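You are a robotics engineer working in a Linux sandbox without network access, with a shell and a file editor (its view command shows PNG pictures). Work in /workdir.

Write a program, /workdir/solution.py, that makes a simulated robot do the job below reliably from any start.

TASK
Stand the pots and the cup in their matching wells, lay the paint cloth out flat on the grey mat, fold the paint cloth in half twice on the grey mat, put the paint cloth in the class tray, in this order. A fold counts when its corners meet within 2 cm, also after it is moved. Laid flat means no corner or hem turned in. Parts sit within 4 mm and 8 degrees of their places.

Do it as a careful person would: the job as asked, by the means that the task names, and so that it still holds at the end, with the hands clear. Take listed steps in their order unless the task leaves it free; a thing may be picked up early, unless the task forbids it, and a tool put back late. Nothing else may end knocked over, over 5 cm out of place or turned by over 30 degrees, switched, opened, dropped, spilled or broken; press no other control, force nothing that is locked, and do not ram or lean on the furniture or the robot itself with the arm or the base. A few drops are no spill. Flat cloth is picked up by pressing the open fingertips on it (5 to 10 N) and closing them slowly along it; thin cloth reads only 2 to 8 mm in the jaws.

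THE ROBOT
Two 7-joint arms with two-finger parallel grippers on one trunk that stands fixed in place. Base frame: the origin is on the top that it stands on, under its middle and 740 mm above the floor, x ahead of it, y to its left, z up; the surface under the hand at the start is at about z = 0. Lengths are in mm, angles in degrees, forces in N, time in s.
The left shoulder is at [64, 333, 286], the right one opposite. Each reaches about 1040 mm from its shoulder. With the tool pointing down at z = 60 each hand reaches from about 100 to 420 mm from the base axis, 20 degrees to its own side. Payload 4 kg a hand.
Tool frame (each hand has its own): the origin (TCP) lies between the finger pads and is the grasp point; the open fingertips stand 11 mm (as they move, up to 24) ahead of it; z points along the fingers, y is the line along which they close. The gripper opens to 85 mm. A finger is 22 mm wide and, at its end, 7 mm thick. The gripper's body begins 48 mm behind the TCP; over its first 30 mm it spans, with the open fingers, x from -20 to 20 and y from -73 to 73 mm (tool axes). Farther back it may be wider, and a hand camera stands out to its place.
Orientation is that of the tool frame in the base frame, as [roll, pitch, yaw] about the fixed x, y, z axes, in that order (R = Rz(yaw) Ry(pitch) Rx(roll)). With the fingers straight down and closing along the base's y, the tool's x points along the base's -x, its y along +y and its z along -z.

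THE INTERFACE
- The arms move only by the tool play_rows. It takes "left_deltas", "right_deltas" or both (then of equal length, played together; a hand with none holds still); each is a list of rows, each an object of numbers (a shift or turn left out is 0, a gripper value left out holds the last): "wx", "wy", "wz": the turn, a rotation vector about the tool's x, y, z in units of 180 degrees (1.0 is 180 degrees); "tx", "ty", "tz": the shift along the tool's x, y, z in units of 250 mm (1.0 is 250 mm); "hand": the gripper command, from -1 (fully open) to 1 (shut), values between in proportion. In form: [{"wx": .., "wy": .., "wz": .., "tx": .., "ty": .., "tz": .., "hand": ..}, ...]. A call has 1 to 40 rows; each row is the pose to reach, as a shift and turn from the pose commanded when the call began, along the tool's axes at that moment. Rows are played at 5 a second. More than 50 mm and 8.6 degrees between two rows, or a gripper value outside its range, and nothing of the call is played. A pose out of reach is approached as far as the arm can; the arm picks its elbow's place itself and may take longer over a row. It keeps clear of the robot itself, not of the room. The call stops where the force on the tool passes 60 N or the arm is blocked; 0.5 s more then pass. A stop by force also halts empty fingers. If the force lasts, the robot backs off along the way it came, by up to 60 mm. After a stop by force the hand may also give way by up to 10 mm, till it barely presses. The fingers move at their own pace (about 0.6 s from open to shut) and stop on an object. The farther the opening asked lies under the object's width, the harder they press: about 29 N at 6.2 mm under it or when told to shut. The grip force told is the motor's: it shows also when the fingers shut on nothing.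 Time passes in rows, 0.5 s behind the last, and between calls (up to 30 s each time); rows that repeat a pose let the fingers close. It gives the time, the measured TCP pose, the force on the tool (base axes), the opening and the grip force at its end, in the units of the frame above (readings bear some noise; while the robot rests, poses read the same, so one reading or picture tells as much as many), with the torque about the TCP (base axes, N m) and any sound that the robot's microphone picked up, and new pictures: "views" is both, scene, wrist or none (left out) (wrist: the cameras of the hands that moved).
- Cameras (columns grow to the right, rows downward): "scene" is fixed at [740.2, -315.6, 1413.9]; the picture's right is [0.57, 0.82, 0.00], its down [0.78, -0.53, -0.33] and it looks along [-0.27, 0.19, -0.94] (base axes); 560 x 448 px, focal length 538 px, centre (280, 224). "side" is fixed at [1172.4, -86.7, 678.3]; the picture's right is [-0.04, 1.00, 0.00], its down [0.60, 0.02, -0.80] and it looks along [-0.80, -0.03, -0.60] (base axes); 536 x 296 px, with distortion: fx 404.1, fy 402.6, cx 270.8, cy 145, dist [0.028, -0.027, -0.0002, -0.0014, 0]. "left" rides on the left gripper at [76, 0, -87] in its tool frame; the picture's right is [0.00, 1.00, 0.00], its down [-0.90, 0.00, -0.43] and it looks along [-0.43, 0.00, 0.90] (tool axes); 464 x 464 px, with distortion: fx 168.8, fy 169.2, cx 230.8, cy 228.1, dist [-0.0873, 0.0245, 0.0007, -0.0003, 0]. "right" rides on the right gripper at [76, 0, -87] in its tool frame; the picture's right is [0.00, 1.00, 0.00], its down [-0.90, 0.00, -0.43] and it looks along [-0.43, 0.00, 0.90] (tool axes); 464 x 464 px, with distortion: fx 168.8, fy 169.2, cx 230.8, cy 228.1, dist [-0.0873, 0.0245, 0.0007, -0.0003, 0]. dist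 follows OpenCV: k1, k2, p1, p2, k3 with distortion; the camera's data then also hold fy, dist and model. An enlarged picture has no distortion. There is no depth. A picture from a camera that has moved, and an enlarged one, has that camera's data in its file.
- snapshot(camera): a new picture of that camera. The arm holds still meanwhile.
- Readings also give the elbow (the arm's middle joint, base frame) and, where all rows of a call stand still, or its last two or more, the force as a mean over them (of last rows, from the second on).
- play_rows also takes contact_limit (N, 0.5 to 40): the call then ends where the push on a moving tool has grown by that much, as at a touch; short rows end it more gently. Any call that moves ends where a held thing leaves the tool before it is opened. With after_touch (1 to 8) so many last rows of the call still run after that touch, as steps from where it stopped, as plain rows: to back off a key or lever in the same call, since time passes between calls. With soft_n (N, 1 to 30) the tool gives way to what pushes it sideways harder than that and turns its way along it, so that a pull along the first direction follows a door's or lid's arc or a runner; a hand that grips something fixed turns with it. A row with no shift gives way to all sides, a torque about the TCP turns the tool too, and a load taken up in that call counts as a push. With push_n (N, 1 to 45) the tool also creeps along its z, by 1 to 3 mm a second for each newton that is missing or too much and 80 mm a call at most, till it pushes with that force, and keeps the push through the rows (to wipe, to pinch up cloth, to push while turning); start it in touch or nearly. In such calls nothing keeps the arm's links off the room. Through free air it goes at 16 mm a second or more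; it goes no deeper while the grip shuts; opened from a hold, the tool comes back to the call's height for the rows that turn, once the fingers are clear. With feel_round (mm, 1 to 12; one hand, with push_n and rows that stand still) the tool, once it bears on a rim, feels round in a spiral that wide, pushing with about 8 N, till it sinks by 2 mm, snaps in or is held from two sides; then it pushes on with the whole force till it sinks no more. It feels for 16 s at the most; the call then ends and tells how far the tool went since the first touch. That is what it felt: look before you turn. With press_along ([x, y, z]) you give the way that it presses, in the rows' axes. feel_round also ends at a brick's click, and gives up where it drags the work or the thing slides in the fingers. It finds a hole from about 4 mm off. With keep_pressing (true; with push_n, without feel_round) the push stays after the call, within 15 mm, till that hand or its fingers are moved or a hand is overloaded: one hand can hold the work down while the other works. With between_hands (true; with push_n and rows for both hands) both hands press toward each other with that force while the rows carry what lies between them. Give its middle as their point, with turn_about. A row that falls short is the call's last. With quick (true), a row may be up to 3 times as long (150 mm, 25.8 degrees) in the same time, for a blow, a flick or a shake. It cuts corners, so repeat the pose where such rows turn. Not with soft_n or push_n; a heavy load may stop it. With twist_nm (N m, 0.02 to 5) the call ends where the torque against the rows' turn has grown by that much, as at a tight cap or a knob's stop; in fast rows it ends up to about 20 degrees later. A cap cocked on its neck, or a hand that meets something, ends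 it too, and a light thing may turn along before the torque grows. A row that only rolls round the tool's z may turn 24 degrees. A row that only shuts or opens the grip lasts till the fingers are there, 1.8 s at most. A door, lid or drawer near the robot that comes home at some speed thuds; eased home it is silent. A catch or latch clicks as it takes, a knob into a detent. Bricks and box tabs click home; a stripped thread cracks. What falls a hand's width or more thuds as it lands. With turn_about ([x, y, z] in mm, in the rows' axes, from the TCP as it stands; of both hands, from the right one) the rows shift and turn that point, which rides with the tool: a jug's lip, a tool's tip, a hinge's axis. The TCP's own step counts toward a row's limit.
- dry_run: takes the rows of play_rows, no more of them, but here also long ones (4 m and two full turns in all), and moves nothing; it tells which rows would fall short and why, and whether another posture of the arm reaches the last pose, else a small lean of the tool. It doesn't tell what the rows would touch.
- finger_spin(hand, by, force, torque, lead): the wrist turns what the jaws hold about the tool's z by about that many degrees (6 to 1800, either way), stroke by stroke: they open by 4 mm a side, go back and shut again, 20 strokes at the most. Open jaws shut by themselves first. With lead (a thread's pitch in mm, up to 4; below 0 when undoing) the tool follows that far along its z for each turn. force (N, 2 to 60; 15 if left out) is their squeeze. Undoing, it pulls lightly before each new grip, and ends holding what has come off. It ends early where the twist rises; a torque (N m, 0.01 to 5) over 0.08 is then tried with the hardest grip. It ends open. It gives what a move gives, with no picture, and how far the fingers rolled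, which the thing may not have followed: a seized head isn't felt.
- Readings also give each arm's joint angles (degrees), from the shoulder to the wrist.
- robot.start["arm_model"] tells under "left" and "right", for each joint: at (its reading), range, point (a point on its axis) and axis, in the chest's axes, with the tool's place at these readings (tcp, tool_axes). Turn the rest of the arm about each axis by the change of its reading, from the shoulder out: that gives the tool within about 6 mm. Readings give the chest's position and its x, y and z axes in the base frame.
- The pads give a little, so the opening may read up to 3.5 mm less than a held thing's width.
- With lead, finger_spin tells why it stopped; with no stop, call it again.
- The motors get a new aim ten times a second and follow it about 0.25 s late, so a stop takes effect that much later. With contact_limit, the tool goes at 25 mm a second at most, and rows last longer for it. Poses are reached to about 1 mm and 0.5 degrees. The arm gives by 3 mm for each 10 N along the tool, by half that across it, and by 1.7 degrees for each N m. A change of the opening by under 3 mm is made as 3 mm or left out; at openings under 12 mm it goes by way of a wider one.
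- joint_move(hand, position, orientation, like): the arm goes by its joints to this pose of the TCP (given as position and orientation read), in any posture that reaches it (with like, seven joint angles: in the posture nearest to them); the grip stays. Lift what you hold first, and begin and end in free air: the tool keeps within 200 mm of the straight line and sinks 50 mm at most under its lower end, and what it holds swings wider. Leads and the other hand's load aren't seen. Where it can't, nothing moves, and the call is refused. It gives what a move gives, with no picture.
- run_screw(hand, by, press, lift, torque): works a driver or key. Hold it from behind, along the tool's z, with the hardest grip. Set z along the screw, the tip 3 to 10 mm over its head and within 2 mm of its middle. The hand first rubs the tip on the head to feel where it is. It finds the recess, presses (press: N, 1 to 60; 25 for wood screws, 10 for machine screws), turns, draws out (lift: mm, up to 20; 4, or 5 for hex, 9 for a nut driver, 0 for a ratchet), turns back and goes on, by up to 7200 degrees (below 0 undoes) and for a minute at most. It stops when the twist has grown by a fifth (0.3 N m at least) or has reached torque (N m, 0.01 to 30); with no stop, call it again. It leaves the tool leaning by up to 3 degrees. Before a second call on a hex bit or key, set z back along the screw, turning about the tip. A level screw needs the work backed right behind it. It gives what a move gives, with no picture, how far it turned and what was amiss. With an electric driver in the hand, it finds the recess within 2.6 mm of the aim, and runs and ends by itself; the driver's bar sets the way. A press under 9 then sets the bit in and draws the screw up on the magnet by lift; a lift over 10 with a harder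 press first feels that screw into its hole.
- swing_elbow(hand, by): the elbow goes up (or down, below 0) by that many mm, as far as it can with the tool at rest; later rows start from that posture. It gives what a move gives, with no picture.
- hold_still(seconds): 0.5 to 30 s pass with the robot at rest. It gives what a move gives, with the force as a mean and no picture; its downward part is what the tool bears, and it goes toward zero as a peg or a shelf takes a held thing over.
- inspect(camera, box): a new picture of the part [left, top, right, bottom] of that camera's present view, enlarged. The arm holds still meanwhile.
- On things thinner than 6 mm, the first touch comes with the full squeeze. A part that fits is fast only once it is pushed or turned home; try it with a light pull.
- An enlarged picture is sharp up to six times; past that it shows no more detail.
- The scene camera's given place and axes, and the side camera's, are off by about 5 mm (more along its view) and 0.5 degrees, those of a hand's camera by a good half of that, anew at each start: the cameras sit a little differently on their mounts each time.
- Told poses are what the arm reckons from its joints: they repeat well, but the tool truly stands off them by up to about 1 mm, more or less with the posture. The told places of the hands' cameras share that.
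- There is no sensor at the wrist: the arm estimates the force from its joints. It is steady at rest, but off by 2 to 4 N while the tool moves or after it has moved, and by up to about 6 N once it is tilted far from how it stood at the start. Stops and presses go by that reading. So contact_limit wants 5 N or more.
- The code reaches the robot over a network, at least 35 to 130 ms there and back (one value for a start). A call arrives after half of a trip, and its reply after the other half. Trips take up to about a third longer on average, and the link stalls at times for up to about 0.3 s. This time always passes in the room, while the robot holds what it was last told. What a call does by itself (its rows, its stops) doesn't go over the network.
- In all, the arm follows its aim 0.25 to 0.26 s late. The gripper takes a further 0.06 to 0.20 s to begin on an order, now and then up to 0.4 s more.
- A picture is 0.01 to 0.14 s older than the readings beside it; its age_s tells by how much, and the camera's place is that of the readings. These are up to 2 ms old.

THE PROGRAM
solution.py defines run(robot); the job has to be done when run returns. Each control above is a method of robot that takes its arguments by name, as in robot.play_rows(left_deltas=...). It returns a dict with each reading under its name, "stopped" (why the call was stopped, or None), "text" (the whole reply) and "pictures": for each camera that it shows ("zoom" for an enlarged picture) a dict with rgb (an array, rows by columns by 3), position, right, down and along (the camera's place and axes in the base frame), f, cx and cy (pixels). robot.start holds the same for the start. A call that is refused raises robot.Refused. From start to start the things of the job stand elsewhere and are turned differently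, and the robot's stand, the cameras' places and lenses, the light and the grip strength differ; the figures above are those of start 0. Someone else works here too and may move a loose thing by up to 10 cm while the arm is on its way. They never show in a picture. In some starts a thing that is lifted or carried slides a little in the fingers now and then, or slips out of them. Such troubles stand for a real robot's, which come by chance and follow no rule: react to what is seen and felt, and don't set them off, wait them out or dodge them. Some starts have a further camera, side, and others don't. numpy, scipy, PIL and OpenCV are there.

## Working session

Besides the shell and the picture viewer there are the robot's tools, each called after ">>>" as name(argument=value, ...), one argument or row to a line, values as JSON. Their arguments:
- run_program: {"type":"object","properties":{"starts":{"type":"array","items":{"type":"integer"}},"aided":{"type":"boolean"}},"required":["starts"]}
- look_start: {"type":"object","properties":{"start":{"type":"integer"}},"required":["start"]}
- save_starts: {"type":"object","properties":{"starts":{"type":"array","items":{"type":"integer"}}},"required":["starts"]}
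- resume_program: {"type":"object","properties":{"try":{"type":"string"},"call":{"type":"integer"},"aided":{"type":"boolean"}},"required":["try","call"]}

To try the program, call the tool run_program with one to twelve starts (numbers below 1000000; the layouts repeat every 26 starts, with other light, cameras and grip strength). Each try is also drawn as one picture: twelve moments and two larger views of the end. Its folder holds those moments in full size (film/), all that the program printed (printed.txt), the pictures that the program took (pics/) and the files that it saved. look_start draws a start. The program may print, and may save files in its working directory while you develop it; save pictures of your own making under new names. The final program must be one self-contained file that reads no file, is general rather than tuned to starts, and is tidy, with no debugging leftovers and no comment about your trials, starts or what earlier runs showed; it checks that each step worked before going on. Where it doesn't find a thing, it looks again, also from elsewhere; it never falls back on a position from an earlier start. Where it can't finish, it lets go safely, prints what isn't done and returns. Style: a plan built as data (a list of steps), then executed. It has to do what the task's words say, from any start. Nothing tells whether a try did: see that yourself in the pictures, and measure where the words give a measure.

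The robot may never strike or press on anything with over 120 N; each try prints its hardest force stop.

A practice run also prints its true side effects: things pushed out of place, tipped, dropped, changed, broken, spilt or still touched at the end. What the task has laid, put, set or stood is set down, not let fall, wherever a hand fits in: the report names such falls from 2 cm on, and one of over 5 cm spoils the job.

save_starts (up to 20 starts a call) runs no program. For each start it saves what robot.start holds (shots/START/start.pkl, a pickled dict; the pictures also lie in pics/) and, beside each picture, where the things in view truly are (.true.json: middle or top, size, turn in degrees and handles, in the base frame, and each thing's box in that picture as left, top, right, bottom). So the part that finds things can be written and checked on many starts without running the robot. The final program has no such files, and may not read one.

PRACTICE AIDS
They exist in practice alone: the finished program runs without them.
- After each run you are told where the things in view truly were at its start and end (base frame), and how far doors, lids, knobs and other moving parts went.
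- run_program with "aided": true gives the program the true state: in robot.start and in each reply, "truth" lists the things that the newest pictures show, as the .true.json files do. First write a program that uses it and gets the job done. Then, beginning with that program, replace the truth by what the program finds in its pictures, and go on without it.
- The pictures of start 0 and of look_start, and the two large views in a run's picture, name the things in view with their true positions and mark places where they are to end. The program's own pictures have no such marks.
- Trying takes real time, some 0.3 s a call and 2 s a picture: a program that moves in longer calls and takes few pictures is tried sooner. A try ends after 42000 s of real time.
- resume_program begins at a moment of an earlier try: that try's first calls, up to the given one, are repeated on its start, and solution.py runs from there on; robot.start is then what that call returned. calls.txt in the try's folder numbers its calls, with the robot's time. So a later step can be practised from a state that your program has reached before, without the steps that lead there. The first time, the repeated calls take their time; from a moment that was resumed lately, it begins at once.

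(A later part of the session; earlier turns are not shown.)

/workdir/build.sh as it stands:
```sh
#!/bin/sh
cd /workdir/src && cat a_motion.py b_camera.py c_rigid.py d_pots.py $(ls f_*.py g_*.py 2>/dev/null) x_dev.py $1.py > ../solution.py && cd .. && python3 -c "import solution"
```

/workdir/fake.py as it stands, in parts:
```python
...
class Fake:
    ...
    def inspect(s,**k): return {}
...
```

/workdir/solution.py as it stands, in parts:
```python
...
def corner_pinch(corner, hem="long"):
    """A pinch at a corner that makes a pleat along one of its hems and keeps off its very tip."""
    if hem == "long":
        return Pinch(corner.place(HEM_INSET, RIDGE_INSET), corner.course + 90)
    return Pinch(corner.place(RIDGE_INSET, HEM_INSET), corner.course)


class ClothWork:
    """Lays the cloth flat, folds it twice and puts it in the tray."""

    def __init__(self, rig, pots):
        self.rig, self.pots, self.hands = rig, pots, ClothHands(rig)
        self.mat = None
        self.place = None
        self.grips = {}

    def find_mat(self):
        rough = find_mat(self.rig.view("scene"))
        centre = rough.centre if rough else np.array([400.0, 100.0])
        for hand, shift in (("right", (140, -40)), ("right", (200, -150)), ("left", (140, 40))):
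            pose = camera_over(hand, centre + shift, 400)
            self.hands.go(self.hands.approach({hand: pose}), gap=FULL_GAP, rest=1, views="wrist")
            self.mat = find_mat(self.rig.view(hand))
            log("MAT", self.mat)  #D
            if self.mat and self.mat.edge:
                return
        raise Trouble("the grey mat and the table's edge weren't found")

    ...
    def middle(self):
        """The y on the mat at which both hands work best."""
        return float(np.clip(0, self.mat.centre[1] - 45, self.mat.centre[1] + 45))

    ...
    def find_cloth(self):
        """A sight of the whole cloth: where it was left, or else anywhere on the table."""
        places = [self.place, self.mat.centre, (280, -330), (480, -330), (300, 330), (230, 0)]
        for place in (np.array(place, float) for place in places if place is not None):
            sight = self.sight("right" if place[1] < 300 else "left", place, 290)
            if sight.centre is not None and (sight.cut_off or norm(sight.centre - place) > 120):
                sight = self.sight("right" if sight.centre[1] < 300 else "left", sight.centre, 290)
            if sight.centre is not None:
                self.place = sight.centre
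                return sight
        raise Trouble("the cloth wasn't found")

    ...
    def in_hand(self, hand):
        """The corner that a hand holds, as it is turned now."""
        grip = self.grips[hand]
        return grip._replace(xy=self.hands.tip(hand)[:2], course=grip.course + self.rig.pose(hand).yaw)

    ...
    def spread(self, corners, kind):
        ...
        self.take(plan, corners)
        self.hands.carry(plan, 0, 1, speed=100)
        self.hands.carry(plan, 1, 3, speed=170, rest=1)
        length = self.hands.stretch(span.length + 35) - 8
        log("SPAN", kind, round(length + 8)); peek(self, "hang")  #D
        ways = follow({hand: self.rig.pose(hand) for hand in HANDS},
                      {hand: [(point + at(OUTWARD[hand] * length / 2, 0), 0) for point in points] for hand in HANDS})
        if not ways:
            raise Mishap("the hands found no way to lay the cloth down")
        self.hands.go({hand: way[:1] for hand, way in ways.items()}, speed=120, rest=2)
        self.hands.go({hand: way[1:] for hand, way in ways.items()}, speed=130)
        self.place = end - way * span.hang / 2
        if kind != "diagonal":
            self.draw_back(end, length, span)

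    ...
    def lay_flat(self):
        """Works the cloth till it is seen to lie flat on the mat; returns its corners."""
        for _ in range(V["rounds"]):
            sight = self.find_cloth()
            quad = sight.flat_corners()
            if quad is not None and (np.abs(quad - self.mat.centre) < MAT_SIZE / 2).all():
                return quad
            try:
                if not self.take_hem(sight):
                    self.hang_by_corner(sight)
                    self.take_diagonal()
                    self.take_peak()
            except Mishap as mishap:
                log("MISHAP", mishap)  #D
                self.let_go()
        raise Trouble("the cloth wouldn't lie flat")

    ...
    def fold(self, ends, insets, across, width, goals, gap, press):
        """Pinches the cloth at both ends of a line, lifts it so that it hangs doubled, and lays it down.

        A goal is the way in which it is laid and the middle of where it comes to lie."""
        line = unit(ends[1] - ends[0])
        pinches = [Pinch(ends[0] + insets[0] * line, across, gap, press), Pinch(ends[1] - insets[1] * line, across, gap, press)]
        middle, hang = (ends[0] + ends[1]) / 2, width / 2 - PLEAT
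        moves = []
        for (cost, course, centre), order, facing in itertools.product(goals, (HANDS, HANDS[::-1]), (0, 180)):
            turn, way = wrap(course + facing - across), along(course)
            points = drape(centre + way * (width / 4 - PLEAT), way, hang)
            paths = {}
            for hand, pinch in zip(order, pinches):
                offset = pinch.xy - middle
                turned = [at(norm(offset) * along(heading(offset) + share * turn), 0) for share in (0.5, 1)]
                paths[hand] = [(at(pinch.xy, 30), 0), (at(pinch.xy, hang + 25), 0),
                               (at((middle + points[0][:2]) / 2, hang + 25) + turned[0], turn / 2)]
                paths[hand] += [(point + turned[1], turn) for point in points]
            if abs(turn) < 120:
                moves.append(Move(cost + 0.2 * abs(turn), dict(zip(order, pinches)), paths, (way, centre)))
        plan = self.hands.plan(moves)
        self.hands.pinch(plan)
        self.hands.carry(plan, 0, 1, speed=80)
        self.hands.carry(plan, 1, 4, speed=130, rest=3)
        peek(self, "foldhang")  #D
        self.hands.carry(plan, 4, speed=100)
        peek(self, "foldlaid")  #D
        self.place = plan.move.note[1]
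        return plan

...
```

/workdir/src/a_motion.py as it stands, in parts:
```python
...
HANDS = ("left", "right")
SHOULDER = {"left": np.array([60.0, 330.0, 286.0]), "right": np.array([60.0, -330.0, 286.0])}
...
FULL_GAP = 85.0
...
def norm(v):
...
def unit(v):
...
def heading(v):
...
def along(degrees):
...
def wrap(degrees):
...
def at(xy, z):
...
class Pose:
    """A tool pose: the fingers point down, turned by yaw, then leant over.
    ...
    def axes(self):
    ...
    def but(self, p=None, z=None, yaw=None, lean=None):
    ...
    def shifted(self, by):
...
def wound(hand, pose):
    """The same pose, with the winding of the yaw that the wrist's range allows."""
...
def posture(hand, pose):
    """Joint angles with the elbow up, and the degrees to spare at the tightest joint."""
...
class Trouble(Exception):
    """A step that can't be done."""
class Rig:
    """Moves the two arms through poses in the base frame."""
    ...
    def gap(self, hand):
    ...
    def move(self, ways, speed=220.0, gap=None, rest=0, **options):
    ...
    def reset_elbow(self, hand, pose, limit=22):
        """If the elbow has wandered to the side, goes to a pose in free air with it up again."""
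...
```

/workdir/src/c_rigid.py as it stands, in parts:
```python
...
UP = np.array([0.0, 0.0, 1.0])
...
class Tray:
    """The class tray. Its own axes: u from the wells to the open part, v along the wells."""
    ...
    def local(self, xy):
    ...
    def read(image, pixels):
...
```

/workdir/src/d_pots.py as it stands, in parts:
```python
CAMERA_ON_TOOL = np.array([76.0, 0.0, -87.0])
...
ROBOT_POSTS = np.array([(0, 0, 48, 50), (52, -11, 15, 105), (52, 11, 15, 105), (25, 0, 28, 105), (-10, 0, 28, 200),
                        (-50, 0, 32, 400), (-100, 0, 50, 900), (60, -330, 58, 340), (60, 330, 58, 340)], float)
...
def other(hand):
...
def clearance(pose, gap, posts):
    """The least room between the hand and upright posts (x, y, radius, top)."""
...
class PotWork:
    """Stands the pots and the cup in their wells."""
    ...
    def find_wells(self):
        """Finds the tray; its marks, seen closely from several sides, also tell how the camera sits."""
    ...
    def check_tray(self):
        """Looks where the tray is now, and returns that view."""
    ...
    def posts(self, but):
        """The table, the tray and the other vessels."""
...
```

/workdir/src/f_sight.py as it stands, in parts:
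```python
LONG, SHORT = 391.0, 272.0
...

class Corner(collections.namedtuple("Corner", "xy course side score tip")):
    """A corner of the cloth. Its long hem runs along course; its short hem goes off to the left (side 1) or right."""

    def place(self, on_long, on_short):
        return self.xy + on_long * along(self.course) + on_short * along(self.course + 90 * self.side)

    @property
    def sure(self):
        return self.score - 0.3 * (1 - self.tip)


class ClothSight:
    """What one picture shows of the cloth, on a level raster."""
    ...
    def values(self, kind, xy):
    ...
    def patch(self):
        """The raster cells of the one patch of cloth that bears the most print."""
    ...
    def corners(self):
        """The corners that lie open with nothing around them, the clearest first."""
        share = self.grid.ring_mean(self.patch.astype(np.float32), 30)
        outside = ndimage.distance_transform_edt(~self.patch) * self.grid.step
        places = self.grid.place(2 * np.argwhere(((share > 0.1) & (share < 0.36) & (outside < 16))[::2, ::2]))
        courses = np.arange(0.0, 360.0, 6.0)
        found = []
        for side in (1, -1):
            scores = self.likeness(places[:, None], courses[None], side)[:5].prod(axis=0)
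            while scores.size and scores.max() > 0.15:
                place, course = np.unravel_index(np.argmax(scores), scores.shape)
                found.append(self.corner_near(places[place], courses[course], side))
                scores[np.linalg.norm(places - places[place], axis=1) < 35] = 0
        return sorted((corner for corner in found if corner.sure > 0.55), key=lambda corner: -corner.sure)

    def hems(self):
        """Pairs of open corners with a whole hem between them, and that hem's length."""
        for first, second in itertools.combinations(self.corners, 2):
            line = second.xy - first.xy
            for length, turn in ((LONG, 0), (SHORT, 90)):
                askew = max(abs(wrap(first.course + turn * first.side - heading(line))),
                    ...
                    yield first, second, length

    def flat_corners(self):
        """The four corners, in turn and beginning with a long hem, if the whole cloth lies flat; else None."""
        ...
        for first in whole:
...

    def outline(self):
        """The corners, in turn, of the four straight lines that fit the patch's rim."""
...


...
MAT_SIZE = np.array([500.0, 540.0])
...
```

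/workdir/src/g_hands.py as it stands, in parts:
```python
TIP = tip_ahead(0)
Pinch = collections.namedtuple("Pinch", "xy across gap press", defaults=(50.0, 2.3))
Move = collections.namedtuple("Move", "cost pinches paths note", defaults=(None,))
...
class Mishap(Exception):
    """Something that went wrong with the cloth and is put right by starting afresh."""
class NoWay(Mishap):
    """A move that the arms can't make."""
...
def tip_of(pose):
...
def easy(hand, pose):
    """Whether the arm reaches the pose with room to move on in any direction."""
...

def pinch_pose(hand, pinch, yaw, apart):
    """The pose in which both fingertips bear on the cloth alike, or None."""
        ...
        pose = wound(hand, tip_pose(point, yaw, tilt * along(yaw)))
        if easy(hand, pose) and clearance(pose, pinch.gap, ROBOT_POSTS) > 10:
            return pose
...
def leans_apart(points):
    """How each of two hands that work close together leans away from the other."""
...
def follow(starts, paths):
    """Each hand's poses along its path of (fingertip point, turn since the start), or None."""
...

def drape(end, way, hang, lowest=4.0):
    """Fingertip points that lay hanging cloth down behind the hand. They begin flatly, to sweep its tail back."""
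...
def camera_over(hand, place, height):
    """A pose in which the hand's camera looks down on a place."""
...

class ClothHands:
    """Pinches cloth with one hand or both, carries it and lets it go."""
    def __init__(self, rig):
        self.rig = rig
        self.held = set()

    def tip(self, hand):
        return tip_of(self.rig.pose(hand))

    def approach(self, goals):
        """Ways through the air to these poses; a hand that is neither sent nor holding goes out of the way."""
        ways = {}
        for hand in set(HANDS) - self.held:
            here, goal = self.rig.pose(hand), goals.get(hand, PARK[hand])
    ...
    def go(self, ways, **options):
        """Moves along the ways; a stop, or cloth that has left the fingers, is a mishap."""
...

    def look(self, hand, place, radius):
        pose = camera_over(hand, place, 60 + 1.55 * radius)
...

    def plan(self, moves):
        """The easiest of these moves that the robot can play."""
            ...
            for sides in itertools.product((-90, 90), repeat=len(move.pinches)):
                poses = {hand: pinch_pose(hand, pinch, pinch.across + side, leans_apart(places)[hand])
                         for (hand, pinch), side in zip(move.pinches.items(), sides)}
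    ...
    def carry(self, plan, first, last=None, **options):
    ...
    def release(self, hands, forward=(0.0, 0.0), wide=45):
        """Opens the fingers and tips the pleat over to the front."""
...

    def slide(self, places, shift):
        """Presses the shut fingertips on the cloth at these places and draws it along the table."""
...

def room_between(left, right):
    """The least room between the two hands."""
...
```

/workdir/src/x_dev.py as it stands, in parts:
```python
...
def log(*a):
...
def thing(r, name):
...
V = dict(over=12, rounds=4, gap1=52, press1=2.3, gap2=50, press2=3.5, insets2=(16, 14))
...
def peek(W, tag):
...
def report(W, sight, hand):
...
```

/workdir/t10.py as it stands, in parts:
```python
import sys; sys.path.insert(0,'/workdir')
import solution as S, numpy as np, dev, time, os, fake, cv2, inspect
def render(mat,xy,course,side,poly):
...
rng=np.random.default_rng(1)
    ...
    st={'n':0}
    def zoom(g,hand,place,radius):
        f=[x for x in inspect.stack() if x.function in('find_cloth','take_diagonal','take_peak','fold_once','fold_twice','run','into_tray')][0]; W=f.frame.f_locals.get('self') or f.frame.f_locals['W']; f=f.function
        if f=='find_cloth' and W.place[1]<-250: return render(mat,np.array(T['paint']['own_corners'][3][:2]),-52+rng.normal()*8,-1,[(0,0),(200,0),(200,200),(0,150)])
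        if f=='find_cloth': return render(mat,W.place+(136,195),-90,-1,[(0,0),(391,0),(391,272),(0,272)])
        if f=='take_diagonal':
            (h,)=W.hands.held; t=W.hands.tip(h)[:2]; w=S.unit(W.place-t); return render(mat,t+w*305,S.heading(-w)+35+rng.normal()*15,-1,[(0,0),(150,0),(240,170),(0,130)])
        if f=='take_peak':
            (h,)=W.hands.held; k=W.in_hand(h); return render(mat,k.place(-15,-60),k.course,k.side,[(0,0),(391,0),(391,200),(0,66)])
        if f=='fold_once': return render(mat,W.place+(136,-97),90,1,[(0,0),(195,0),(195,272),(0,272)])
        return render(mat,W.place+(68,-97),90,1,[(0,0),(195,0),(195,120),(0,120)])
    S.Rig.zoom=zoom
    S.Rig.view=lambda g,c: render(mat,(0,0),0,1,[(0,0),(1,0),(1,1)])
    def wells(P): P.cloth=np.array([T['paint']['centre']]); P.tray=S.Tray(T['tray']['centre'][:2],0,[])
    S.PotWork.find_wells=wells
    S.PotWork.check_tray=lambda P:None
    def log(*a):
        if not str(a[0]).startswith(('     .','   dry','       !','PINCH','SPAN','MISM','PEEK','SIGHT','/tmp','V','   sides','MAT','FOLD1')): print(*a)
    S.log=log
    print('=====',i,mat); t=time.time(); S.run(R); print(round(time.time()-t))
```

```bash
cd /workdir && cp src/g_work.py src/old_g_work020.txt && cp src/g_hands.py src/old_g_hands020.txt && cp src/f_sight.py src/old_f_sight020.txt && python3 - <<'E'
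import re
p='src/f_sight.py'; s=open(p).read()
a=s.index('    @property\n    def centre(self):'); b=s.index('    @property\n    def cut_off')
s=s[:a]+'''    def places(self, inset=0):
        """The places on the patch that lie at least this far inside it."""
        return self.grid.place(np.argwhere(ndimage.distance_transform_edt(self.patch) * self.grid.step > inset))

    @property
    def centre(self):
        return self.places().mean(axis=0) if self.patch.any() else None

    @property
    def share(self):
        """The patch's area as a share of the whole cloth's."""
        return self.patch.sum() * self.grid.step ** 2 / (LONG * SHORT)

'''+s[b:]
a=s.index('        return sorted((corner for corner in found if corner.sure > 0.55)'); b=s.index('    def hems(self):')
s=s[:a]+'''        found = [corner for corner in found if corner.sure > 0.55]
        found += [corner for corner in self.frame if all(norm(corner.xy - seen.xy) > 20 for seen in found)
                  and self.values("cloth", [corner.place(8, 45), corner.place(45, 8)]).min() > 0.5]
        return sorted(found, key=lambda corner: -corner.sure)

    @functools.cached_property
    def frame(self):
        """If the cloth lies flat but for its corners: where these belong, in turn and beginning with a long hem."""
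        if self.share < 0.9:
            return []
        quad = self.outline()
        quad = np.roll(quad, np.argmax(sides_of(quad)) % 2, axis=0)
        if np.abs(sides_of(quad) - [LONG, SHORT] * 2).max() > 10:
            return []
        courses = [heading(quad[k ^ 1] - quad[k]) for k in range(4)]
        return [Corner(xy, course, np.sign(wrap(heading(quad.mean(axis=0) - xy) - course)), 0.9, 0.0)
                for xy, course in zip(quad, courses)]

    def tips(self):
        """The points at which the patch sticks out, as corners of no known side. Stripes speak for a true corner."""
        places, tips = self.places(), []
        for turn in range(0, 360, 20) if len(places) else ():
            xy = places[np.argmax(places @ along(turn))]
            near = places[np.linalg.norm(places - xy, axis=1) < 70]
            pointed = 1 - len(near) * self.grid.step ** 2 / (math.pi * 70 ** 2 / 2)
            score = 0.6 * min(pointed, 0.5) + min(self.values("red", near).mean(), 0.15)
            tips.append(Corner(xy, heading(near.mean(axis=0) - xy), 0, score, 1.0))
        tips.sort(key=lambda tip: -tip.score)
        return [tip for k, tip in enumerate(tips) if all(norm(tip.xy - better.xy) > 40 for better in tips[:k])]

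'''+s[b:]
a=s.index('    def flat_corners(self):'); b=s.index('    def outline(self):')
s=s[:a]+'''    def lies_flat(self):
        """Whether the whole cloth shows, with no corner or hem turned in."""
        whole = [corner for corner in self.corners if corner.score > 0.6 and corner.tip > 0.85]
        if not self.frame or not all(any(norm(place.xy - c.xy) < 8 for c in whole) for place in self.frame):
            return False
        quad = np.array([corner.place(8, 8) for corner in self.frame])
        cover = [self.values("cloth", np.linspace(a, b, 60)) for a, b in zip(quad, np.roll(quad, -1, axis=0))]
        return ndimage.uniform_filter1d(np.concatenate(cover), 6).min() > 0.5

'''+s[b:]
s=s.replace('''class Corner(''','''def sides_of(quad):
    return np.linalg.norm(np.roll(quad, -1, axis=0) - quad, axis=1)


class Corner(''')
open(p,'w').write(s)

p='src/g_hands.py'; s=open(p).read()
a=s.index('def drape('); b=s.index('class ClothHands')
s=s[:a]+'''def camera_over(hand, place, height, aside=(0.0, 0.0)):
    """A pose in which the hand's camera looks down on a place, from that far to the side of it."""
    outward = unit(place - SHOULDER[hand][:2])
    slant = unit(aside) * math.degrees(math.atan2(norm(aside), height))
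    tries = itertools.product((0, -10, 10, -20, 20, -30, -40), (180, 130, 230, 90, 270), (0, 70, -70, 140, -140, -220))
    for lean, turn, beyond in sorted(tries, key=lambda t: 3 * abs(t[0]) + 0.2 * abs(t[1] - 180) + abs(t[2])):
        pose = Pose((0, 0, 0), heading(outward) + turn, slant + lean * outward)
        pose = pose.but(p=at(place + aside + beyond * outward, height) - pose.axes @ CAMERA_ON_TOOL)
        if easy(hand, pose) and posture(hand, pose)[0][1] > 0:
            yield pose


'''+s[b:]
s=s.replace('''"""A pose in which the hand's camera looks down on a place, from that''','''"""Poses in which the hand's camera looks down on a place, from that''')
s=s.replace('def pinch_pose(hand, pinch, yaw, apart):','def pinch_pose(hand, pinch, yaw, apart, posts):')
s=s.replace('clearance(pose, pinch.gap, ROBOT_POSTS) > 10','clearance(pose, pinch.gap, posts) > 8')
s=s.replace('pinch.across + side, leans_apart(places)[hand])','pinch.across + side, leans_apart(places)[hand], self.posts)')
s=s.replace('''        self.held = set()
''','''        self.held = set()
        self.pinning = set()
        self.posts = ROBOT_POSTS
''')
s=s.replace('''a hand that is neither sent nor holding goes out of the way''','''a hand that is neither sent nor busy goes out of the way''')
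s=s.replace('for hand in set(HANDS) - self.held:','for hand in set(HANDS) - self.held - self.pinning:')
a=s.index('    def look(self, hand, place, radius):'); b=s.index('    def plan(self, moves):')
s=s[:a]+'''    def hover(self, hand, place, height):
        """Brings the hand's camera over a place, clear of the other hand."""
        keeper, aside = self.rig.pose(other(hand)), np.zeros(2)
        if other(hand) in self.held:
            aside = unit(place - keeper.p[:2]) * max(230 - norm(place - keeper.p[:2]), 0)
        for pose in camera_over(hand, place, height, aside):
            if other(hand) not in self.held or room_between(pose, keeper) > 50:
                return self.go(self.approach({hand: pose}), gap=FULL_GAP, rest=1, views="wrist")
        raise NoWay("no hand can look at the cloth")

    def look(self, hand, place, radius):
        self.hover(hand, place, 60 + 1.55 * radius)
        view = self.rig.zoom(hand, place, radius)
        if not self.held:
            for arm in HANDS:
                self.rig.reset_elbow(arm, self.rig.pose(arm), 45)
        return view

'''+s[b:]
a=s.index('    def slide(self, places, shift):'); b=s.index('def room_between')
s=s[:a]+'''    def pin(self, hand, place, shift):
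        """Presses the shut fingertips on the cloth; returns the way along which they can draw it by this shift."""
        path = [(at(place + share * shift, 0), 0) for share in (0, 0.5, 1)]
        starts = [wound(hand, Pose(at(place, TIP), self.rig.pose(hand).yaw + turn)) for turn in (0, 40, -40, 90, -90)]
        for ways in filter(None, (follow({hand: start}, {hand: path}) for start in starts)):
            way = [pose.shifted((np.abs(pose.axes[2, :2]) @ (11, 7) - 1.8) * UP) for pose in ways[hand]]
            self.go(self.approach({hand: way[0].shifted(12 * UP)}), gap=0)
            self.go({hand: way[0]}, speed=25, pressing=True)
            self.pinning.add(hand)
            return way[1:]
        raise NoWay("the hands found no way to draw the cloth")

    def draw(self, ways):
        """Draws the pinned cloth along the table and lifts the fingertips off it."""
        self.go(ways, speed=70, rest=1, pressing=True)
        self.pinning.clear()
        self.go({hand: [way[-1].shifted(up * UP) for up in (10, 50)] for hand, way in ways.items()})


'''+s[b:]
open(p,'w').write(s)
E
cat > src/g_work.py <<'E'


HEM_INSET, RIDGE_INSET, PLEAT = 15.0, 44.0, 22.0
OVERHANG, DRAW_BACK, MAT_MARGIN = 40.0, 162.0, 28.0
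OUTWARD = {"left": np.array([0.0, 1.0]), "right": np.array([0.0, -1.0])}
AHEAD = np.array([1.0, 0.0])
KITE_HANG, WIDEST_SPAN = 425.0, 435.0
ONE_LAYER = 3.6

Span = collections.namedtuple("Span", "bias length limit")
SPANS = {"long": Span(0.0, LONG - 2 * HEM_INSET, LONG - 5), "short": Span(90.0, SHORT - 2 * HEM_INSET, SHORT - 5),
         "long or diagonal": Span(10.0, 380.0, WIDEST_SPAN), "short or more": Span(90.0, 250.0, WIDEST_SPAN)}
Fold = collections.namedtuple("Fold", "width length insets gap press")
FIRST_FOLD = Fold(LONG, SHORT, (14, 14), 50.0, 2.3)
SECOND_FOLD = Fold(SHORT, LONG / 2, (16, 14), 50.0, 3.5)


def corner_pinch(corner, span=SPANS["long"]):
    """A pinch at a corner that makes a pleat along one of its hems and keeps off its very tip."""
    if not corner.side:
        return Pinch(corner.place(40, 0), corner.course + 90)
    if span.bias < 45:
        return Pinch(corner.place(HEM_INSET, RIDGE_INSET), corner.course + 90)
    return Pinch(corner.place(RIDGE_INSET, HEM_INSET), corner.course)


class ClothWork:
    """Lays the cloth flat, folds it twice and puts it in the tray.

    The table's far edge serves as a smoother: a corner that hangs over it and is drawn back can't turn in."""

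    def __init__(self, rig, pots):
        self.rig, self.pots, self.hands = rig, pots, ClothHands(rig)
        self.mat = None
        self.place = None
        self.grips = {}
        self.repairs = 0
        self.quad = None
        self.ridge = None

    def find_mat(self):
        self.place = self.pots.cloth[:, :2].mean(axis=0)
        self.hands.posts = np.vstack([ROBOT_POSTS, self.pots.posts(None)[1:]])
        rough = find_mat(self.rig.view("scene"))
        centre = rough.centre if rough else np.array([400.0, 100.0])
        for hand, shift in (("right", (140, -40)), ("right", (200, -150)), ("left", (140, 40))):
            self.hands.hover(hand, centre + shift, 400)
            self.mat = find_mat(self.rig.view(hand))
            log("MAT", self.mat)  #D
            if self.mat and self.mat.edge:
                return
        raise Trouble("the grey mat and the table's edge weren't found")

    @property
    def middle(self):
        """The y on the mat at which both hands work best."""
        return float(np.clip(0, self.mat.centre[1] - 45, self.mat.centre[1] + 45))

    def on_mat(self, quad):
        return bool((np.abs(quad - self.mat.centre) < MAT_SIZE / 2).all())

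    def sight(self, hand, place, radius, height=1.0):
        sight = ClothSight(self.hands.look(hand, place, radius), place, radius + 40, height)
        report(self, sight, hand)  #D
        return sight

    def find_cloth(self, radius=290.0, height=1.0):
        """A sight of the whole cloth: where it was left, or else anywhere on the table."""
        for place in np.array([self.place, self.mat.centre, (280, -330), (480, -330), (300, 330), (230, 0)], float):
            sight = self.sight("right" if place[1] < 300 else "left", place, radius, height)
            if sight.centre is not None and (sight.cut_off or norm(sight.centre - place) > 0.4 * radius):
                sight = self.sight("right" if sight.centre[1] < 300 else "left", sight.centre, radius, height)
            if sight.centre is not None:
                self.place = sight.centre
                return sight
        raise Trouble("the cloth wasn't found")

    def take(self, plan, corners):
        """Pinches as planned and notes how each corner sits in its hand, and how good a hold that is."""
        self.grips = {hand: grip._replace(score=grip.score - 0.3) for hand, grip in self.grips.items()}
        self.hands.pinch(plan)
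        for hand, corner in corners.items():
            self.grips[hand] = corner._replace(course=corner.course - plan.poses[hand].yaw,
                                               score=corner.score - 0.35 * (self.rig.gap(hand) > ONE_LAYER))

    def in_hand(self, hand):
        """The corner that a hand holds, as it is turned now."""
        grip = self.grips[hand]
        return grip._replace(xy=self.hands.tip(hand)[:2], course=grip.course + self.rig.pose(hand).yaw)

    def trail_moves(self, hand, corner, pinches, start, cost=0.0):
        """Moves that let the cloth hang by one corner beyond the table's edge and trail it onto the mat."""
        side = OUTWARD[hand][1]
        for veer, pull, lap in itertools.product((15, 0, -15), (0, 110, 220, 330), (-360, 0, 360)):
            way = along(180 - side * veer)
            brink = np.array([self.mat.edge + 80, self.middle + side * (30 - 2 * veer)])
            end = brink + way * (brink[0] - self.mat.far + MAT_MARGIN + 335) / -way[0]
            turn = wrap(heading(-way) - corner.side * 30 - corner.course) + lap
            middle = np.array([self.mat.centre[0], brink[1]])
            high = KITE_HANG + 65
            trail = [at(middle, high), at(brink, high), at(brink, 150), at((brink + end) / 2, 150), at(end, 150)]
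            if not V["edge_kite"]:  #D
                way = along(side * (90 - abs(veer))); end = np.array([440 + 1.5 * abs(veer), self.middle + side * 130]); turn = wrap(heading(-way) - corner.side * 30 - corner.course) + lap  #D
                trail = [at(end - way * b, z) for b, z in ((400, high), (380, 440), (280, 390), (140, 255), (0, 120))]; middle = trail[0][:2]  #D
            over = start[:2] + pull * unit(middle - start[:2])
            path = [(at(start, start[2] + 40), 0), (at(start[:2] + (over - start[:2]) / 3, max(start[2] + 40, 220)), 0),
                    (at(over, high), turn / 3)] + [(point, turn) for point in trail]
            if abs(turn) < 270:
                yield Move(cost + 0.2 * (15 - veer) + 0.03 * pull + 0.08 * abs(turn), pinches, {hand: path}, (corner, way))

    def trail(self, plan):
        self.hands.carry(plan, 0, 1, speed=100)
        self.hands.carry(plan, 1, 5, rest=2)
        self.hands.carry(plan, 5, speed=160)
        (hand,) = plan.ways
        self.place = self.hands.tip(hand)[:2] - 240 * plan.move.note[1]

    def take_corner(self, sight):
        """Trails the cloth by an open corner, or else by what sticks out most, so that a far corner comes to lie open."""
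        moves = []
        for corner, span, hand in itertools.product(sight.corners[:3] + sight.tips()[:5], ("long", "short"), HANDS):
            pinch = corner_pinch(corner, SPANS[span])
            if (corner.side or span == "long") and pinch.xy[0] < self.mat.edge - 35:
                cost = 200 * (1 - corner.sure) + 40 * (span == "short")
                moves += self.trail_moves(hand, corner, {hand: pinch}, at(pinch.xy, 0), cost)
        plan = self.hands.plan(moves)
        self.take(plan, {hand: plan.move.note[0] for hand in plan.poses})
        self.trail(plan)

    def drape(self, span):
        """Fingertip points that sweep cloth, held taut over this span, over the mat and out to the table's edge."""
        hang = 345.0 if span < 300 else 226.0 if span < 392 else 190.0
        sweep = [(1.25 * hang + 60, hang + 22), (1.05 * hang, hang - 3), (0.7 * hang, 0.88 * hang),
                 (0.35 * hang, 0.62 * hang), (0.13 * hang, 0.3 * hang), (0, 12)]
        points = [np.array([max(self.mat.edge + OVERHANG - back, 290), self.middle, z]) for back, z in sweep]
        return {hand: [point + at(OUTWARD[hand] * span / 2, 0) for point in points] for hand in HANDS}

    def spread_moves(self, corners, kind, cost):
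        """Moves that pinch these corners and hold the cloth up between both hands."""
        span = SPANS[kind]
        pinches = {hand: corner_pinch(corner, span) for hand, corner in corners.items()}
        if any(pinch.xy[0] > self.mat.edge - 35 for pinch in pinches.values()):
            return
        grips = {hand: corners.get(hand) or self.in_hand(hand) for hand in HANDS}
        starts = {hand: at(pinches[hand].xy, 0) if hand in pinches else self.hands.tip(hand) for hand in HANDS}
        near = min(norm(starts["left"] - starts["right"]) - 10, span.length - 25)
        drape = self.drape(span.length)
        for laps in itertools.product((0, -360, 360), repeat=2):
            turns = {hand: wrap(heading(-OUTWARD[hand]) - grips[hand].side * span.bias - grips[hand].course) + lap
                     for hand, lap in zip(HANDS, laps)}
            paths = {}
            for hand, start in starts.items():
                high = at((400, self.middle) + OUTWARD[hand] * near / 2, max(drape[hand][0][2] + 30, 340))
                paths[hand] = [(at(start, max(start[2], 35)), 0), (at((start + high) / 2, high[2] - 80), turns[hand] / 2)]
                paths[hand] += [(point, turns[hand]) for point in [high] + drape[hand]]
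            if max(map(abs, turns.values())) < 200:
                yield Move(cost + 0.2 * sum(map(abs, turns.values())), pinches, paths, (corners, kind))

    def spread(self, moves):
        """Holds the cloth taut between both hands and lays it down with the held side over the table's edge."""
        plan = self.hands.plan(moves)
        corners, kind = plan.move.note
        self.take(plan, corners)
        self.hands.carry(plan, 0, 1, speed=100)
        self.hands.carry(plan, 1, 3, speed=170, rest=1)
        span = self.hands.stretch(SPANS[kind].limit) - 8
        log("SPAN", kind, round(span + 8)); peek(self, "hang")  #D
        paths = {hand: [(point, 0) for point in points] for hand, points in self.drape(span).items()}
        ways = follow({hand: self.rig.pose(hand) for hand in HANDS}, paths)
        if not ways:
            raise NoWay("the hands found no way to lay the cloth down")
        self.hands.go({hand: way[:1] for hand, way in ways.items()}, speed=140, rest=2)
        self.hands.go({hand: way[1:] for hand, way in ways.items()}, speed=130)
        peek(self, "edge")  #D
        self.place = np.array([self.mat.edge - (170 if span < 300 else 120), self.middle])
        self.hands.release([min(HANDS, key=lambda hand: self.grips[hand].score)], AHEAD, 60)

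    def take_hem(self, sight):
        """Spreads the cloth by a hem that lies open from end to end; tells whether there was one.

        A corner that is turned in is taken along to the table's edge, with either face down in turn."""
        moves = []
        for first, second, length in sight.hems():
            for left, right in ((first, second), (second, first)):
                flips = wrap(heading(sight.centre - left.xy) - heading(right.xy - left.xy)) > 0
                cost = 200 * (2 - left.score - right.score) + 20 * (length == SHORT) + 10 * flips
                if sight.frame:
                    cost += 300 * (min(left.tip, right.tip) > 0.85) + 150 * (flips != self.repairs % 2)
                moves += self.spread_moves({"left": left, "right": right}, "long" if length == LONG else "short", cost)
        self.repairs += bool(sight.frame)
        try:
            self.spread(moves)
        except NoWay:
            if self.hands.held:
                raise
            return False
        return True

    def take_next(self):
        """While one hand keeps its hold, the other takes the best corner that lies far from it."""
        (keeper,) = self.hands.held
        hand, held = other(keeper), self.hands.tip(keeper)[:2]
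        at_edge = held[0] > self.mat.edge
        sight = self.sight(hand, self.place, 250 if at_edge else 190)
        if at_edge and sight.share > 0.55:
            return self.draw_back(sight)
        moves = []
        for corner in sight.corners + sight.tips():
            bearing, distance = heading(held - corner.xy), norm(held - corner.xy)
            short = corner.side * wrap(bearing - corner.course) > 55 and distance < SHORT
            if norm(corner_pinch(corner).xy - held) > 170:
                cost = 200 * (1 - corner.sure) + 60 * short + (not corner.side) * 0.5 * (WIDEST_SPAN - distance)
                moves += self.spread_moves({hand: corner}, "short or more" if short else "long or diagonal", cost)
        return self.spread(moves)

    def draw_back(self, sight):
        """Pins the cloth's near side, lets its held side hang over the table's edge, and draws it onto the mat."""
        (keeper,) = self.hands.held
        places, shift = sight.places(28), -DRAW_BACK * AHEAD
        pins = {hand: places[np.argmax(places @ (0.6 * OUTWARD[hand] - AHEAD))] + (6, 0) - 14 * OUTWARD[hand]
                for hand in HANDS}
        ways = {other(keeper): self.hands.pin(other(keeper), pins[other(keeper)], shift)}
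        self.hands.release([keeper], AHEAD, 60)
        ways[keeper] = self.hands.pin(keeper, pins[keeper], shift)
        peek(self, "over")  #D
        self.hands.draw(ways)
        self.place = np.array([sight.centre[0] - DRAW_BACK + 45, sight.centre[1]])

    def let_go(self):
        """Sets down on the mat whatever the hands still hold."""
        held = [hand for hand in HANDS if hand in self.hands.held and self.rig.gap(hand) > 0.35]
        self.hands.held, self.hands.pinning = set(held), set()
        idle = [hand for hand in HANDS if hand not in held and self.hands.tip(hand)[2] < 60]
        if idle:
            self.hands.release(idle)
        if held:
            self.rig.move(self.hands.approach({}) or {held[0]: self.rig.pose(held[0])})
            tips = {hand: self.hands.tip(hand) for hand in held}
            middle = np.mean(list(tips.values()), axis=0)
            self.place = np.array([self.mat.centre[0] + 40, self.middle])
            stages = [at(middle, max(middle[2], 260)), at(self.place + (80, 0), 260), at(self.place - (90, 0), 15)]
            ways = follow({hand: self.rig.pose(hand) for hand in held},
                          {hand: [(stage + at(tip - middle, 0), 0) for stage in stages] for hand, tip in tips.items()})
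            self.rig.move(ways or {hand: self.rig.pose(hand).but(z=60) for hand in held}, speed=150)
            self.hands.release(held)

    def lay_flat(self):
        """Works the cloth from hold to hold till it is seen to lie flat on the mat."""
        for _ in range(V["rounds"]):
            try:
                if self.hands.held:
                    self.take_next()
                    continue
                sight = self.find_cloth()
                self.quad = np.array([corner.xy for corner in sight.frame])
                if sight.lies_flat() and self.on_mat(self.quad):
                    return
                if not self.take_hem(sight):
                    self.take_corner(sight)
            except Mishap as mishap:
                log("MISHAP", mishap)  #D
                self.let_go()
        raise Trouble("the cloth wouldn't lie flat")

    def fold(self, fold):
        """Pinches the middle of the cloth's first and third side, lifts it so that it hangs doubled beyond the
        table's edge, and draws it onto the mat."""
        ends = (self.quad[[0, 2]] + self.quad[[1, 3]]) / 2
        across = heading(self.quad[1] + self.quad[2] - self.quad[0] - self.quad[3])
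        line = unit(ends[1] - ends[0])
        pinches = [Pinch(ends[0] + fold.insets[0] * line, across, fold.gap, fold.press),
                   Pinch(ends[1] - fold.insets[1] * line, across, fold.gap, fold.press)]
        middle, hang = ends.mean(axis=0), fold.width / 2 - PLEAT
        brink, ridge = self.mat.edge + 40, self.mat.far - MAT_MARGIN - hang
        points = [np.array([x, self.middle, z]) for x, z in ((middle[0], hang + 35), (brink, hang + 35), (brink, 35),
                                                             (ridge + 45, 25), (ridge, 4))]
        moves = []
        for order in (HANDS, HANDS[::-1]):
            turn = wrap(heading(OUTWARD[order[1]]) - heading(line))
            paths = {}
            for hand, pinch in zip(order, pinches):
                offset = pinch.xy - middle
                turned = [at(norm(offset) * along(heading(offset) + share * turn), 0) for share in (0.25, 0.5, 0.75, 1)]
                paths[hand] = [(at(pinch.xy, 30), 0), (at(pinch.xy, hang + 35), 0)]
                paths[hand] += [(at(middle, hang + 35) + by, turn * (k + 1) / 4) for k, by in enumerate(turned[:3])]
                paths[hand] += [(point + turned[3], turn) for point in points]
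            if abs(turn) < 120:
                moves.append(Move(0.2 * abs(turn), dict(zip(order, pinches)), paths))
        plan = self.hands.plan(moves)
        self.hands.pinch(plan)
        self.hands.carry(plan, 0, 1, speed=80)
        self.hands.carry(plan, 1, 7, speed=130, rest=1)
        peek(self, "foldhang")  #D
        self.hands.carry(plan, 7, speed=100)
        peek(self, "foldlaid")  #D
        self.place = np.array([self.mat.far - MAT_MARGIN - fold.width / 4, self.middle])
        self.ridge = {hand: way[-1] for hand, way in plan.ways.items()}

    def folded(self, fold, height):
        """Looks at the folded cloth and notes its outline, beginning with the side that faces the robot.
        Tells whether that is so small that the layers' corners must meet."""
        sight = self.find_cloth(0.55 * fold.length + 50, height)
        quad = sight.outline()
        self.quad = min((np.roll(quad, k, axis=0) for k in range(4)), key=lambda quad: quad[:2, 0].sum())
        excess = sides_of(self.quad) - [fold.length, fold.width / 2] * 2
        log("FOLDED excess", excess.round(1), round(sight.share, 3))  #D
        return True

    def fold_once(self):
        self.fold(FIRST_FOLD)
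        self.hands.release(HANDS, -AHEAD)
        if not self.folded(FIRST_FOLD, 2):
            raise Mishap("the first fold's corners don't meet")

    def fold_twice(self):
        self.fold(SECOND_FOLD)
        self.hands.release(HANDS, wide=44)
        if not self.folded(SECOND_FOLD, 4):
            raise Mishap("the second fold's corners don't meet")

    def put_in_tray(self):
        """Takes the last fold's ridge with both hands and draws the cloth over the tray's far wall into the tray."""
        self.pots.check_tray()
        tray, hang = self.pots.tray, SHORT / 2 - PLEAT
        tips = {hand: tip_of(pose)[:2] for hand, pose in self.ridge.items()}
        half = norm(tips["left"] - tips["right"]) / 2
        turn = wrap(tray.yaw + 90 - heading(tips["left"] - tips["right"]))
        paths = {}
        for hand, xy in tips.items():
            v = OUTWARD[hand][1] * half
            stages = [(137, hang + 55), (137, hang + 7), (102, hang + 5), (122 - hang, 30), (97 - hang, 11)]
            paths[hand] = [(at(xy, 30), 0), (at(xy + 0.6 * hang * AHEAD, 0.8 * hang), 0), (at(xy + hang * AHEAD, hang + 55), 0)]
            paths[hand] += [(at(tray.place((u, v)), z), turn) for u, z in stages]
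        pinches = {hand: Pinch(xy + (2, 0), 0.0, 48.0) for hand, xy in tips.items()}
        plan = self.hands.plan([Move(0, pinches, paths)])
        self.hands.pinch(plan)
        self.hands.carry(plan, 0, 1, speed=80)
        self.hands.carry(plan, 1, 4, speed=130, rest=2)
        peek(self, "trayhang")  #D
        self.hands.carry(plan, 4, speed=80)
        peek(self, "traylaid")  #D
        self.hands.release(HANDS, -0.5 * along(tray.yaw), 30)
        self.place = tray.place(Tray.BAY)
        sight = self.sight("right", self.place, 150, Tray.FLOOR + 4)
        if sight.centre is not None: log("TRAY outline", tray.local(sight.outline()).round().tolist())  #D
E
cat > src/e15.py <<'E'
import os, re
def run(robot):
    g = Rig(robot); log(os.getcwd())
    S = int(re.search(r'start(\d+)', os.getcwd())[1])
    V.update(edge_kite=S % 3 > 0, rounds=9, cap=5400)
    log('V', V, thing(robot.start, 'grey mat')[0]['top'])
    try:
        P = PotWork(g); P.find_wells(); W = ClothWork(g, P)
        W.find_mat()
        W.lay_flat(); C = g.C[:, :2]
        log('FLAT', g.now['t'], g.open, np.round([norm(C[i] - C[(i + 1) % 4]) for i in range(4)]))
        W.fold_once(); C = g.C[:, :2]
        log('MISMATCH1', round(norm(C[0] - C[1])), round(norm(C[2] - C[3])))
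        W.fold_twice(); C = g.C[:, :2]
        log('MISMATCH2', round(max(norm(p - q) for p in C for q in C)))
        W.put_in_tray(); C = g.C[:, :2]
        log('MISMATCH3', round(max(norm(p - q) for p in C for q in C)), g.now['t'])
    except Exception as e:
        import traceback; log(traceback.format_exc())
E
sed -i 's/^V = dict(.*/V = dict(rounds=12, edge_kite=True)/' src/x_dev.py && ./build.sh e15 && echo ok
python3 - <<'E'
s=open('/workdir/t10.py').read()
a=s.index('    def zoom(g,hand'); b=s.index('    S.Rig.zoom=zoom')
s=s[:a]+'''    def zoom(g,hand,place,radius):
        fs=[x.function for x in inspect.stack()]; f=[x for x in inspect.stack() if x.function in('take_next','lay_flat','fold_once','fold_twice','put_in_tray')][0]; W=f.frame.f_locals.get('self'); f=f.function
        R_=lambda *a: render(mat,*a)
        if f=='lay_flat' and W.place[1]<-250: return R_(np.array(T['paint']['own_corners'][3][:2]),-52+rng.normal()*8,-1,[(0,0),(200,0),(200,200),(0,150)])
        if f=='lay_flat':
            st['flat']=st.get('flat',0)+1; k=st['flat']
            if k==1: return R_(np.array([W.mat.far-28,W.middle+195]),-90,-1,[[(20,0),(391,0),(391,272),(0,272),(0,20)],[(0,0),(391,0),(391,252),(371,272),(0,272)]][i%2])
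            if st['span']<300: return R_(np.array([W.mat.far-28,W.middle+136]),180,1,[(0,0),(391,0),(391,272),(0,272)])
            return R_(np.array([W.mat.far-28,W.middle+195]),-90,-1,[(0,0),(391,0),(391,272),(0,272)])
        if f=='take_next':
            (h,)=W.hands.held; t=W.hands.tip(h)[:2]; st['n']+=1; s=S.OUTWARD[h][1]
            if t[0]<W.mat.edge: w=S.unit(W.place-t); return R_(t+w*335,S.heading(-w)+35+rng.normal()*15,-1,[(0,0),(150,0),(240,170),(0,130)])
            if st['n']==2: c=np.array([t[0]-185,W.middle-s*85]); return R_(c,S.heading(t-c),-s,[(0,0),(300,0),(0,200)])
            if st['span']<300: return R_(np.array([W.mat.edge-297,W.middle+136]),0,-1,[(0,0),(297,0),(297,272),(0,272)])
            return R_(np.array([W.mat.edge-178,W.middle+195]),-90,1,[(0,0),(391,0),(391,178),(0,178)])
        if f=='fold_once': return R_(W.place+(97,-136),180,-1,[(0,0),(195,0),(195,272),(0,272)])
        return R_(W.place+(68,-97),90,1,[(0,0),(195,0),(195,120),(0,120)])
    def stretch(H,limit):
        st['span']=415 if st['n']==1 else 255 if limit<300 else 372
        b=H.tip('left')-H.tip('right'); step=S.unit(b)*(st['span']-S.norm(b))/2
        H.rig.move({h:H.rig.pose(h).shifted(s*step) for h,s in zip(S.HANDS,(1,-1))}); return st['span']
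    S.ClothHands.stretch=stretch
'''+s[b:]
s=s.replace("P.cloth=np.array([T['paint']['centre']]); P.tray=S.Tray(T['tray']['centre'][:2],0,[])","P.cloth=np.array([T['paint']['centre']]); P.tray=S.Tray(T['tray']['centre'][:2],0,[v.paint for v in S.POTS]); P.stood=set(S.POTS+[S.CUP])")
s=s.replace("'FOLD1')): print(*a)","'FOLD','TRAY')): print(*[re.sub(r'\\(\\{?.*Corner.*\\)\\)?,? ?','',str(x))[:200] for x in a])").replace("import solution as S,","import re, solution as S,")
open('/workdir/t10.py','w').write(s)
E
python3 t10.py 0 1 2>&1 | cut -c1-220
```

```text
ok
===== 0 [410. 120.]
  plan 23 23 9  {'left': (130, [-0.0, 0.0])}
  plan 6 16 5  {'right': (301, [0.0, -0.0])}
  plan 3 24 9  {'left': (123, [-0.0, 0.0])}
  plan 6 12 0  {'left': (90, [-0.0, 0.0]), 'right': (270, [-0.0, -0.0])}
FLAT 142.8 0.28 [106. 155. 224. 161.]
  plan 4 45 18 None {'right': (180, [-0.0, -0.0]), 'left': (180, [-0.0, -0.0])}
  plan 4 96 18 None {'left': (180, [-12.0, -0.0]), 'right': (180, [-0.0, -0.0])}
  plan 4 91 0 None {'left': (90, [0.0, 12.0]), 'right': (90, [-0.0, -12.0])}
8
===== 1 [410. 170.]
  plan 35 22 13  {'left': (131, [-0.0, 0.0])}
  plan 6 105 41  {'right': (197, [-11.0, -4.0])}
  plan 3 26 9  {'left': (123, [-0.0, 0.0])}
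  plan 10 97 56  {'left': (180, [-0.0, 0.0]), 'right': (180, [-0.0, -0.0])}
FLAT 153.0 0.27 [107. 138. 214. 148.]
  plan 4 11 0 None {'right': (270, [0.0, -0.0]), 'left': (270, [0.0, -0.0])}
  plan 4 110 18 None {'right': (180, [-12.0, -0.0]), 'left': (180, [12.0, 0.0])}
  plan 4 82 0 None {'right': (90, [-0.0, -12.0]), 'left': (90, [0.0, 12.0])}
8
```

```bash
cd /workdir; (python3 t10.py 2 3 4 5 6 7 8 9 10 11 12 13 > /tmp/a1.txt 2>&1 & python3 t10.py 14 15 16 17 18 19 20 21 22 23 24 25 > /tmp/a2.txt 2>&1; wait); cat /tmp/a1.txt /tmp/a2.txt | awk '/^=====/{printf "\n%s %s %s %s: ",$2,$3,$4,$5} /^  plan/{printf "%s ",$3} !/^(=====|  plan|FLAT|[0-9]+$)/{print substr($0,1,160)}'
```

```text
2 [410. 220.] :    !! out of reach right [ 432. -330.  318.] 360 [-0.  0.] -5 [ -0.   9.   0.  95.   0.  76. 180.]
22 107 41 20 46 111 82 
3 [410. 170.] : 11 13 26 97 11 110 82 
4 [410. 170.] : 22 100 26 13 45 110 82 
5 [410. 170.] : 22 94 26 97 11 110 82 
6 [410. 170.] : 11 15 26 13 45 110 82 
7 [410. 120.] : 23 56 24 99 12 96 91 
8 [410. 170.] : 23 102 26 13 45 110 82 
9 [410. 170.] : 13 17 26 97 11 110 82 
10 [360. 220.] : 24 151 21 13 45 110 81 
11 [360. 220.] : 25 152 21 99 10 110 81 
12 [410. 170.] : 14 13 26 13 45 110 82 
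13 [410. 170.] : 21 92 26 97 11 110 82 
14 [360. 220.] : 24 155 21 13 45 110 81 
15 [410. 170.] : 11 13 26 97 11 110 82 
16 [410. 170.] : 21 100 26 13 45 110 82 
17 [410. 170.] : 19 88 26 97 11 110 82 
18 [410. 170.] : 11 15 26 13 45 110 82 
19 [360. 170.] : 29 142 13 91 9 98 82 
20 [410. 170.] : 23 102 26 13 45 110 82 
21 [410. 220.] : 10 23 40 105 12 111 82 
22 [360. 20.] : 50 26 11 7 43 108 135 
23 [410. 70.] : 45 21 10 106 12 102 114 
24 [360. 170.] :    !! out of reach right [ 378. -390.  320.] 360 [-0.  0.] -16 [-11.   3.   0. 102.  -0.  76. 191.]
   !! out of reach right [ 391. -374.  319.] 353 [-0.  0.] -6 [ -8.   4.   0. 100.   0.  76. 181.]
14 7 12 7 44 98 82 
25 [360. 120.] : 23 78 11 85 8 103 90 
```

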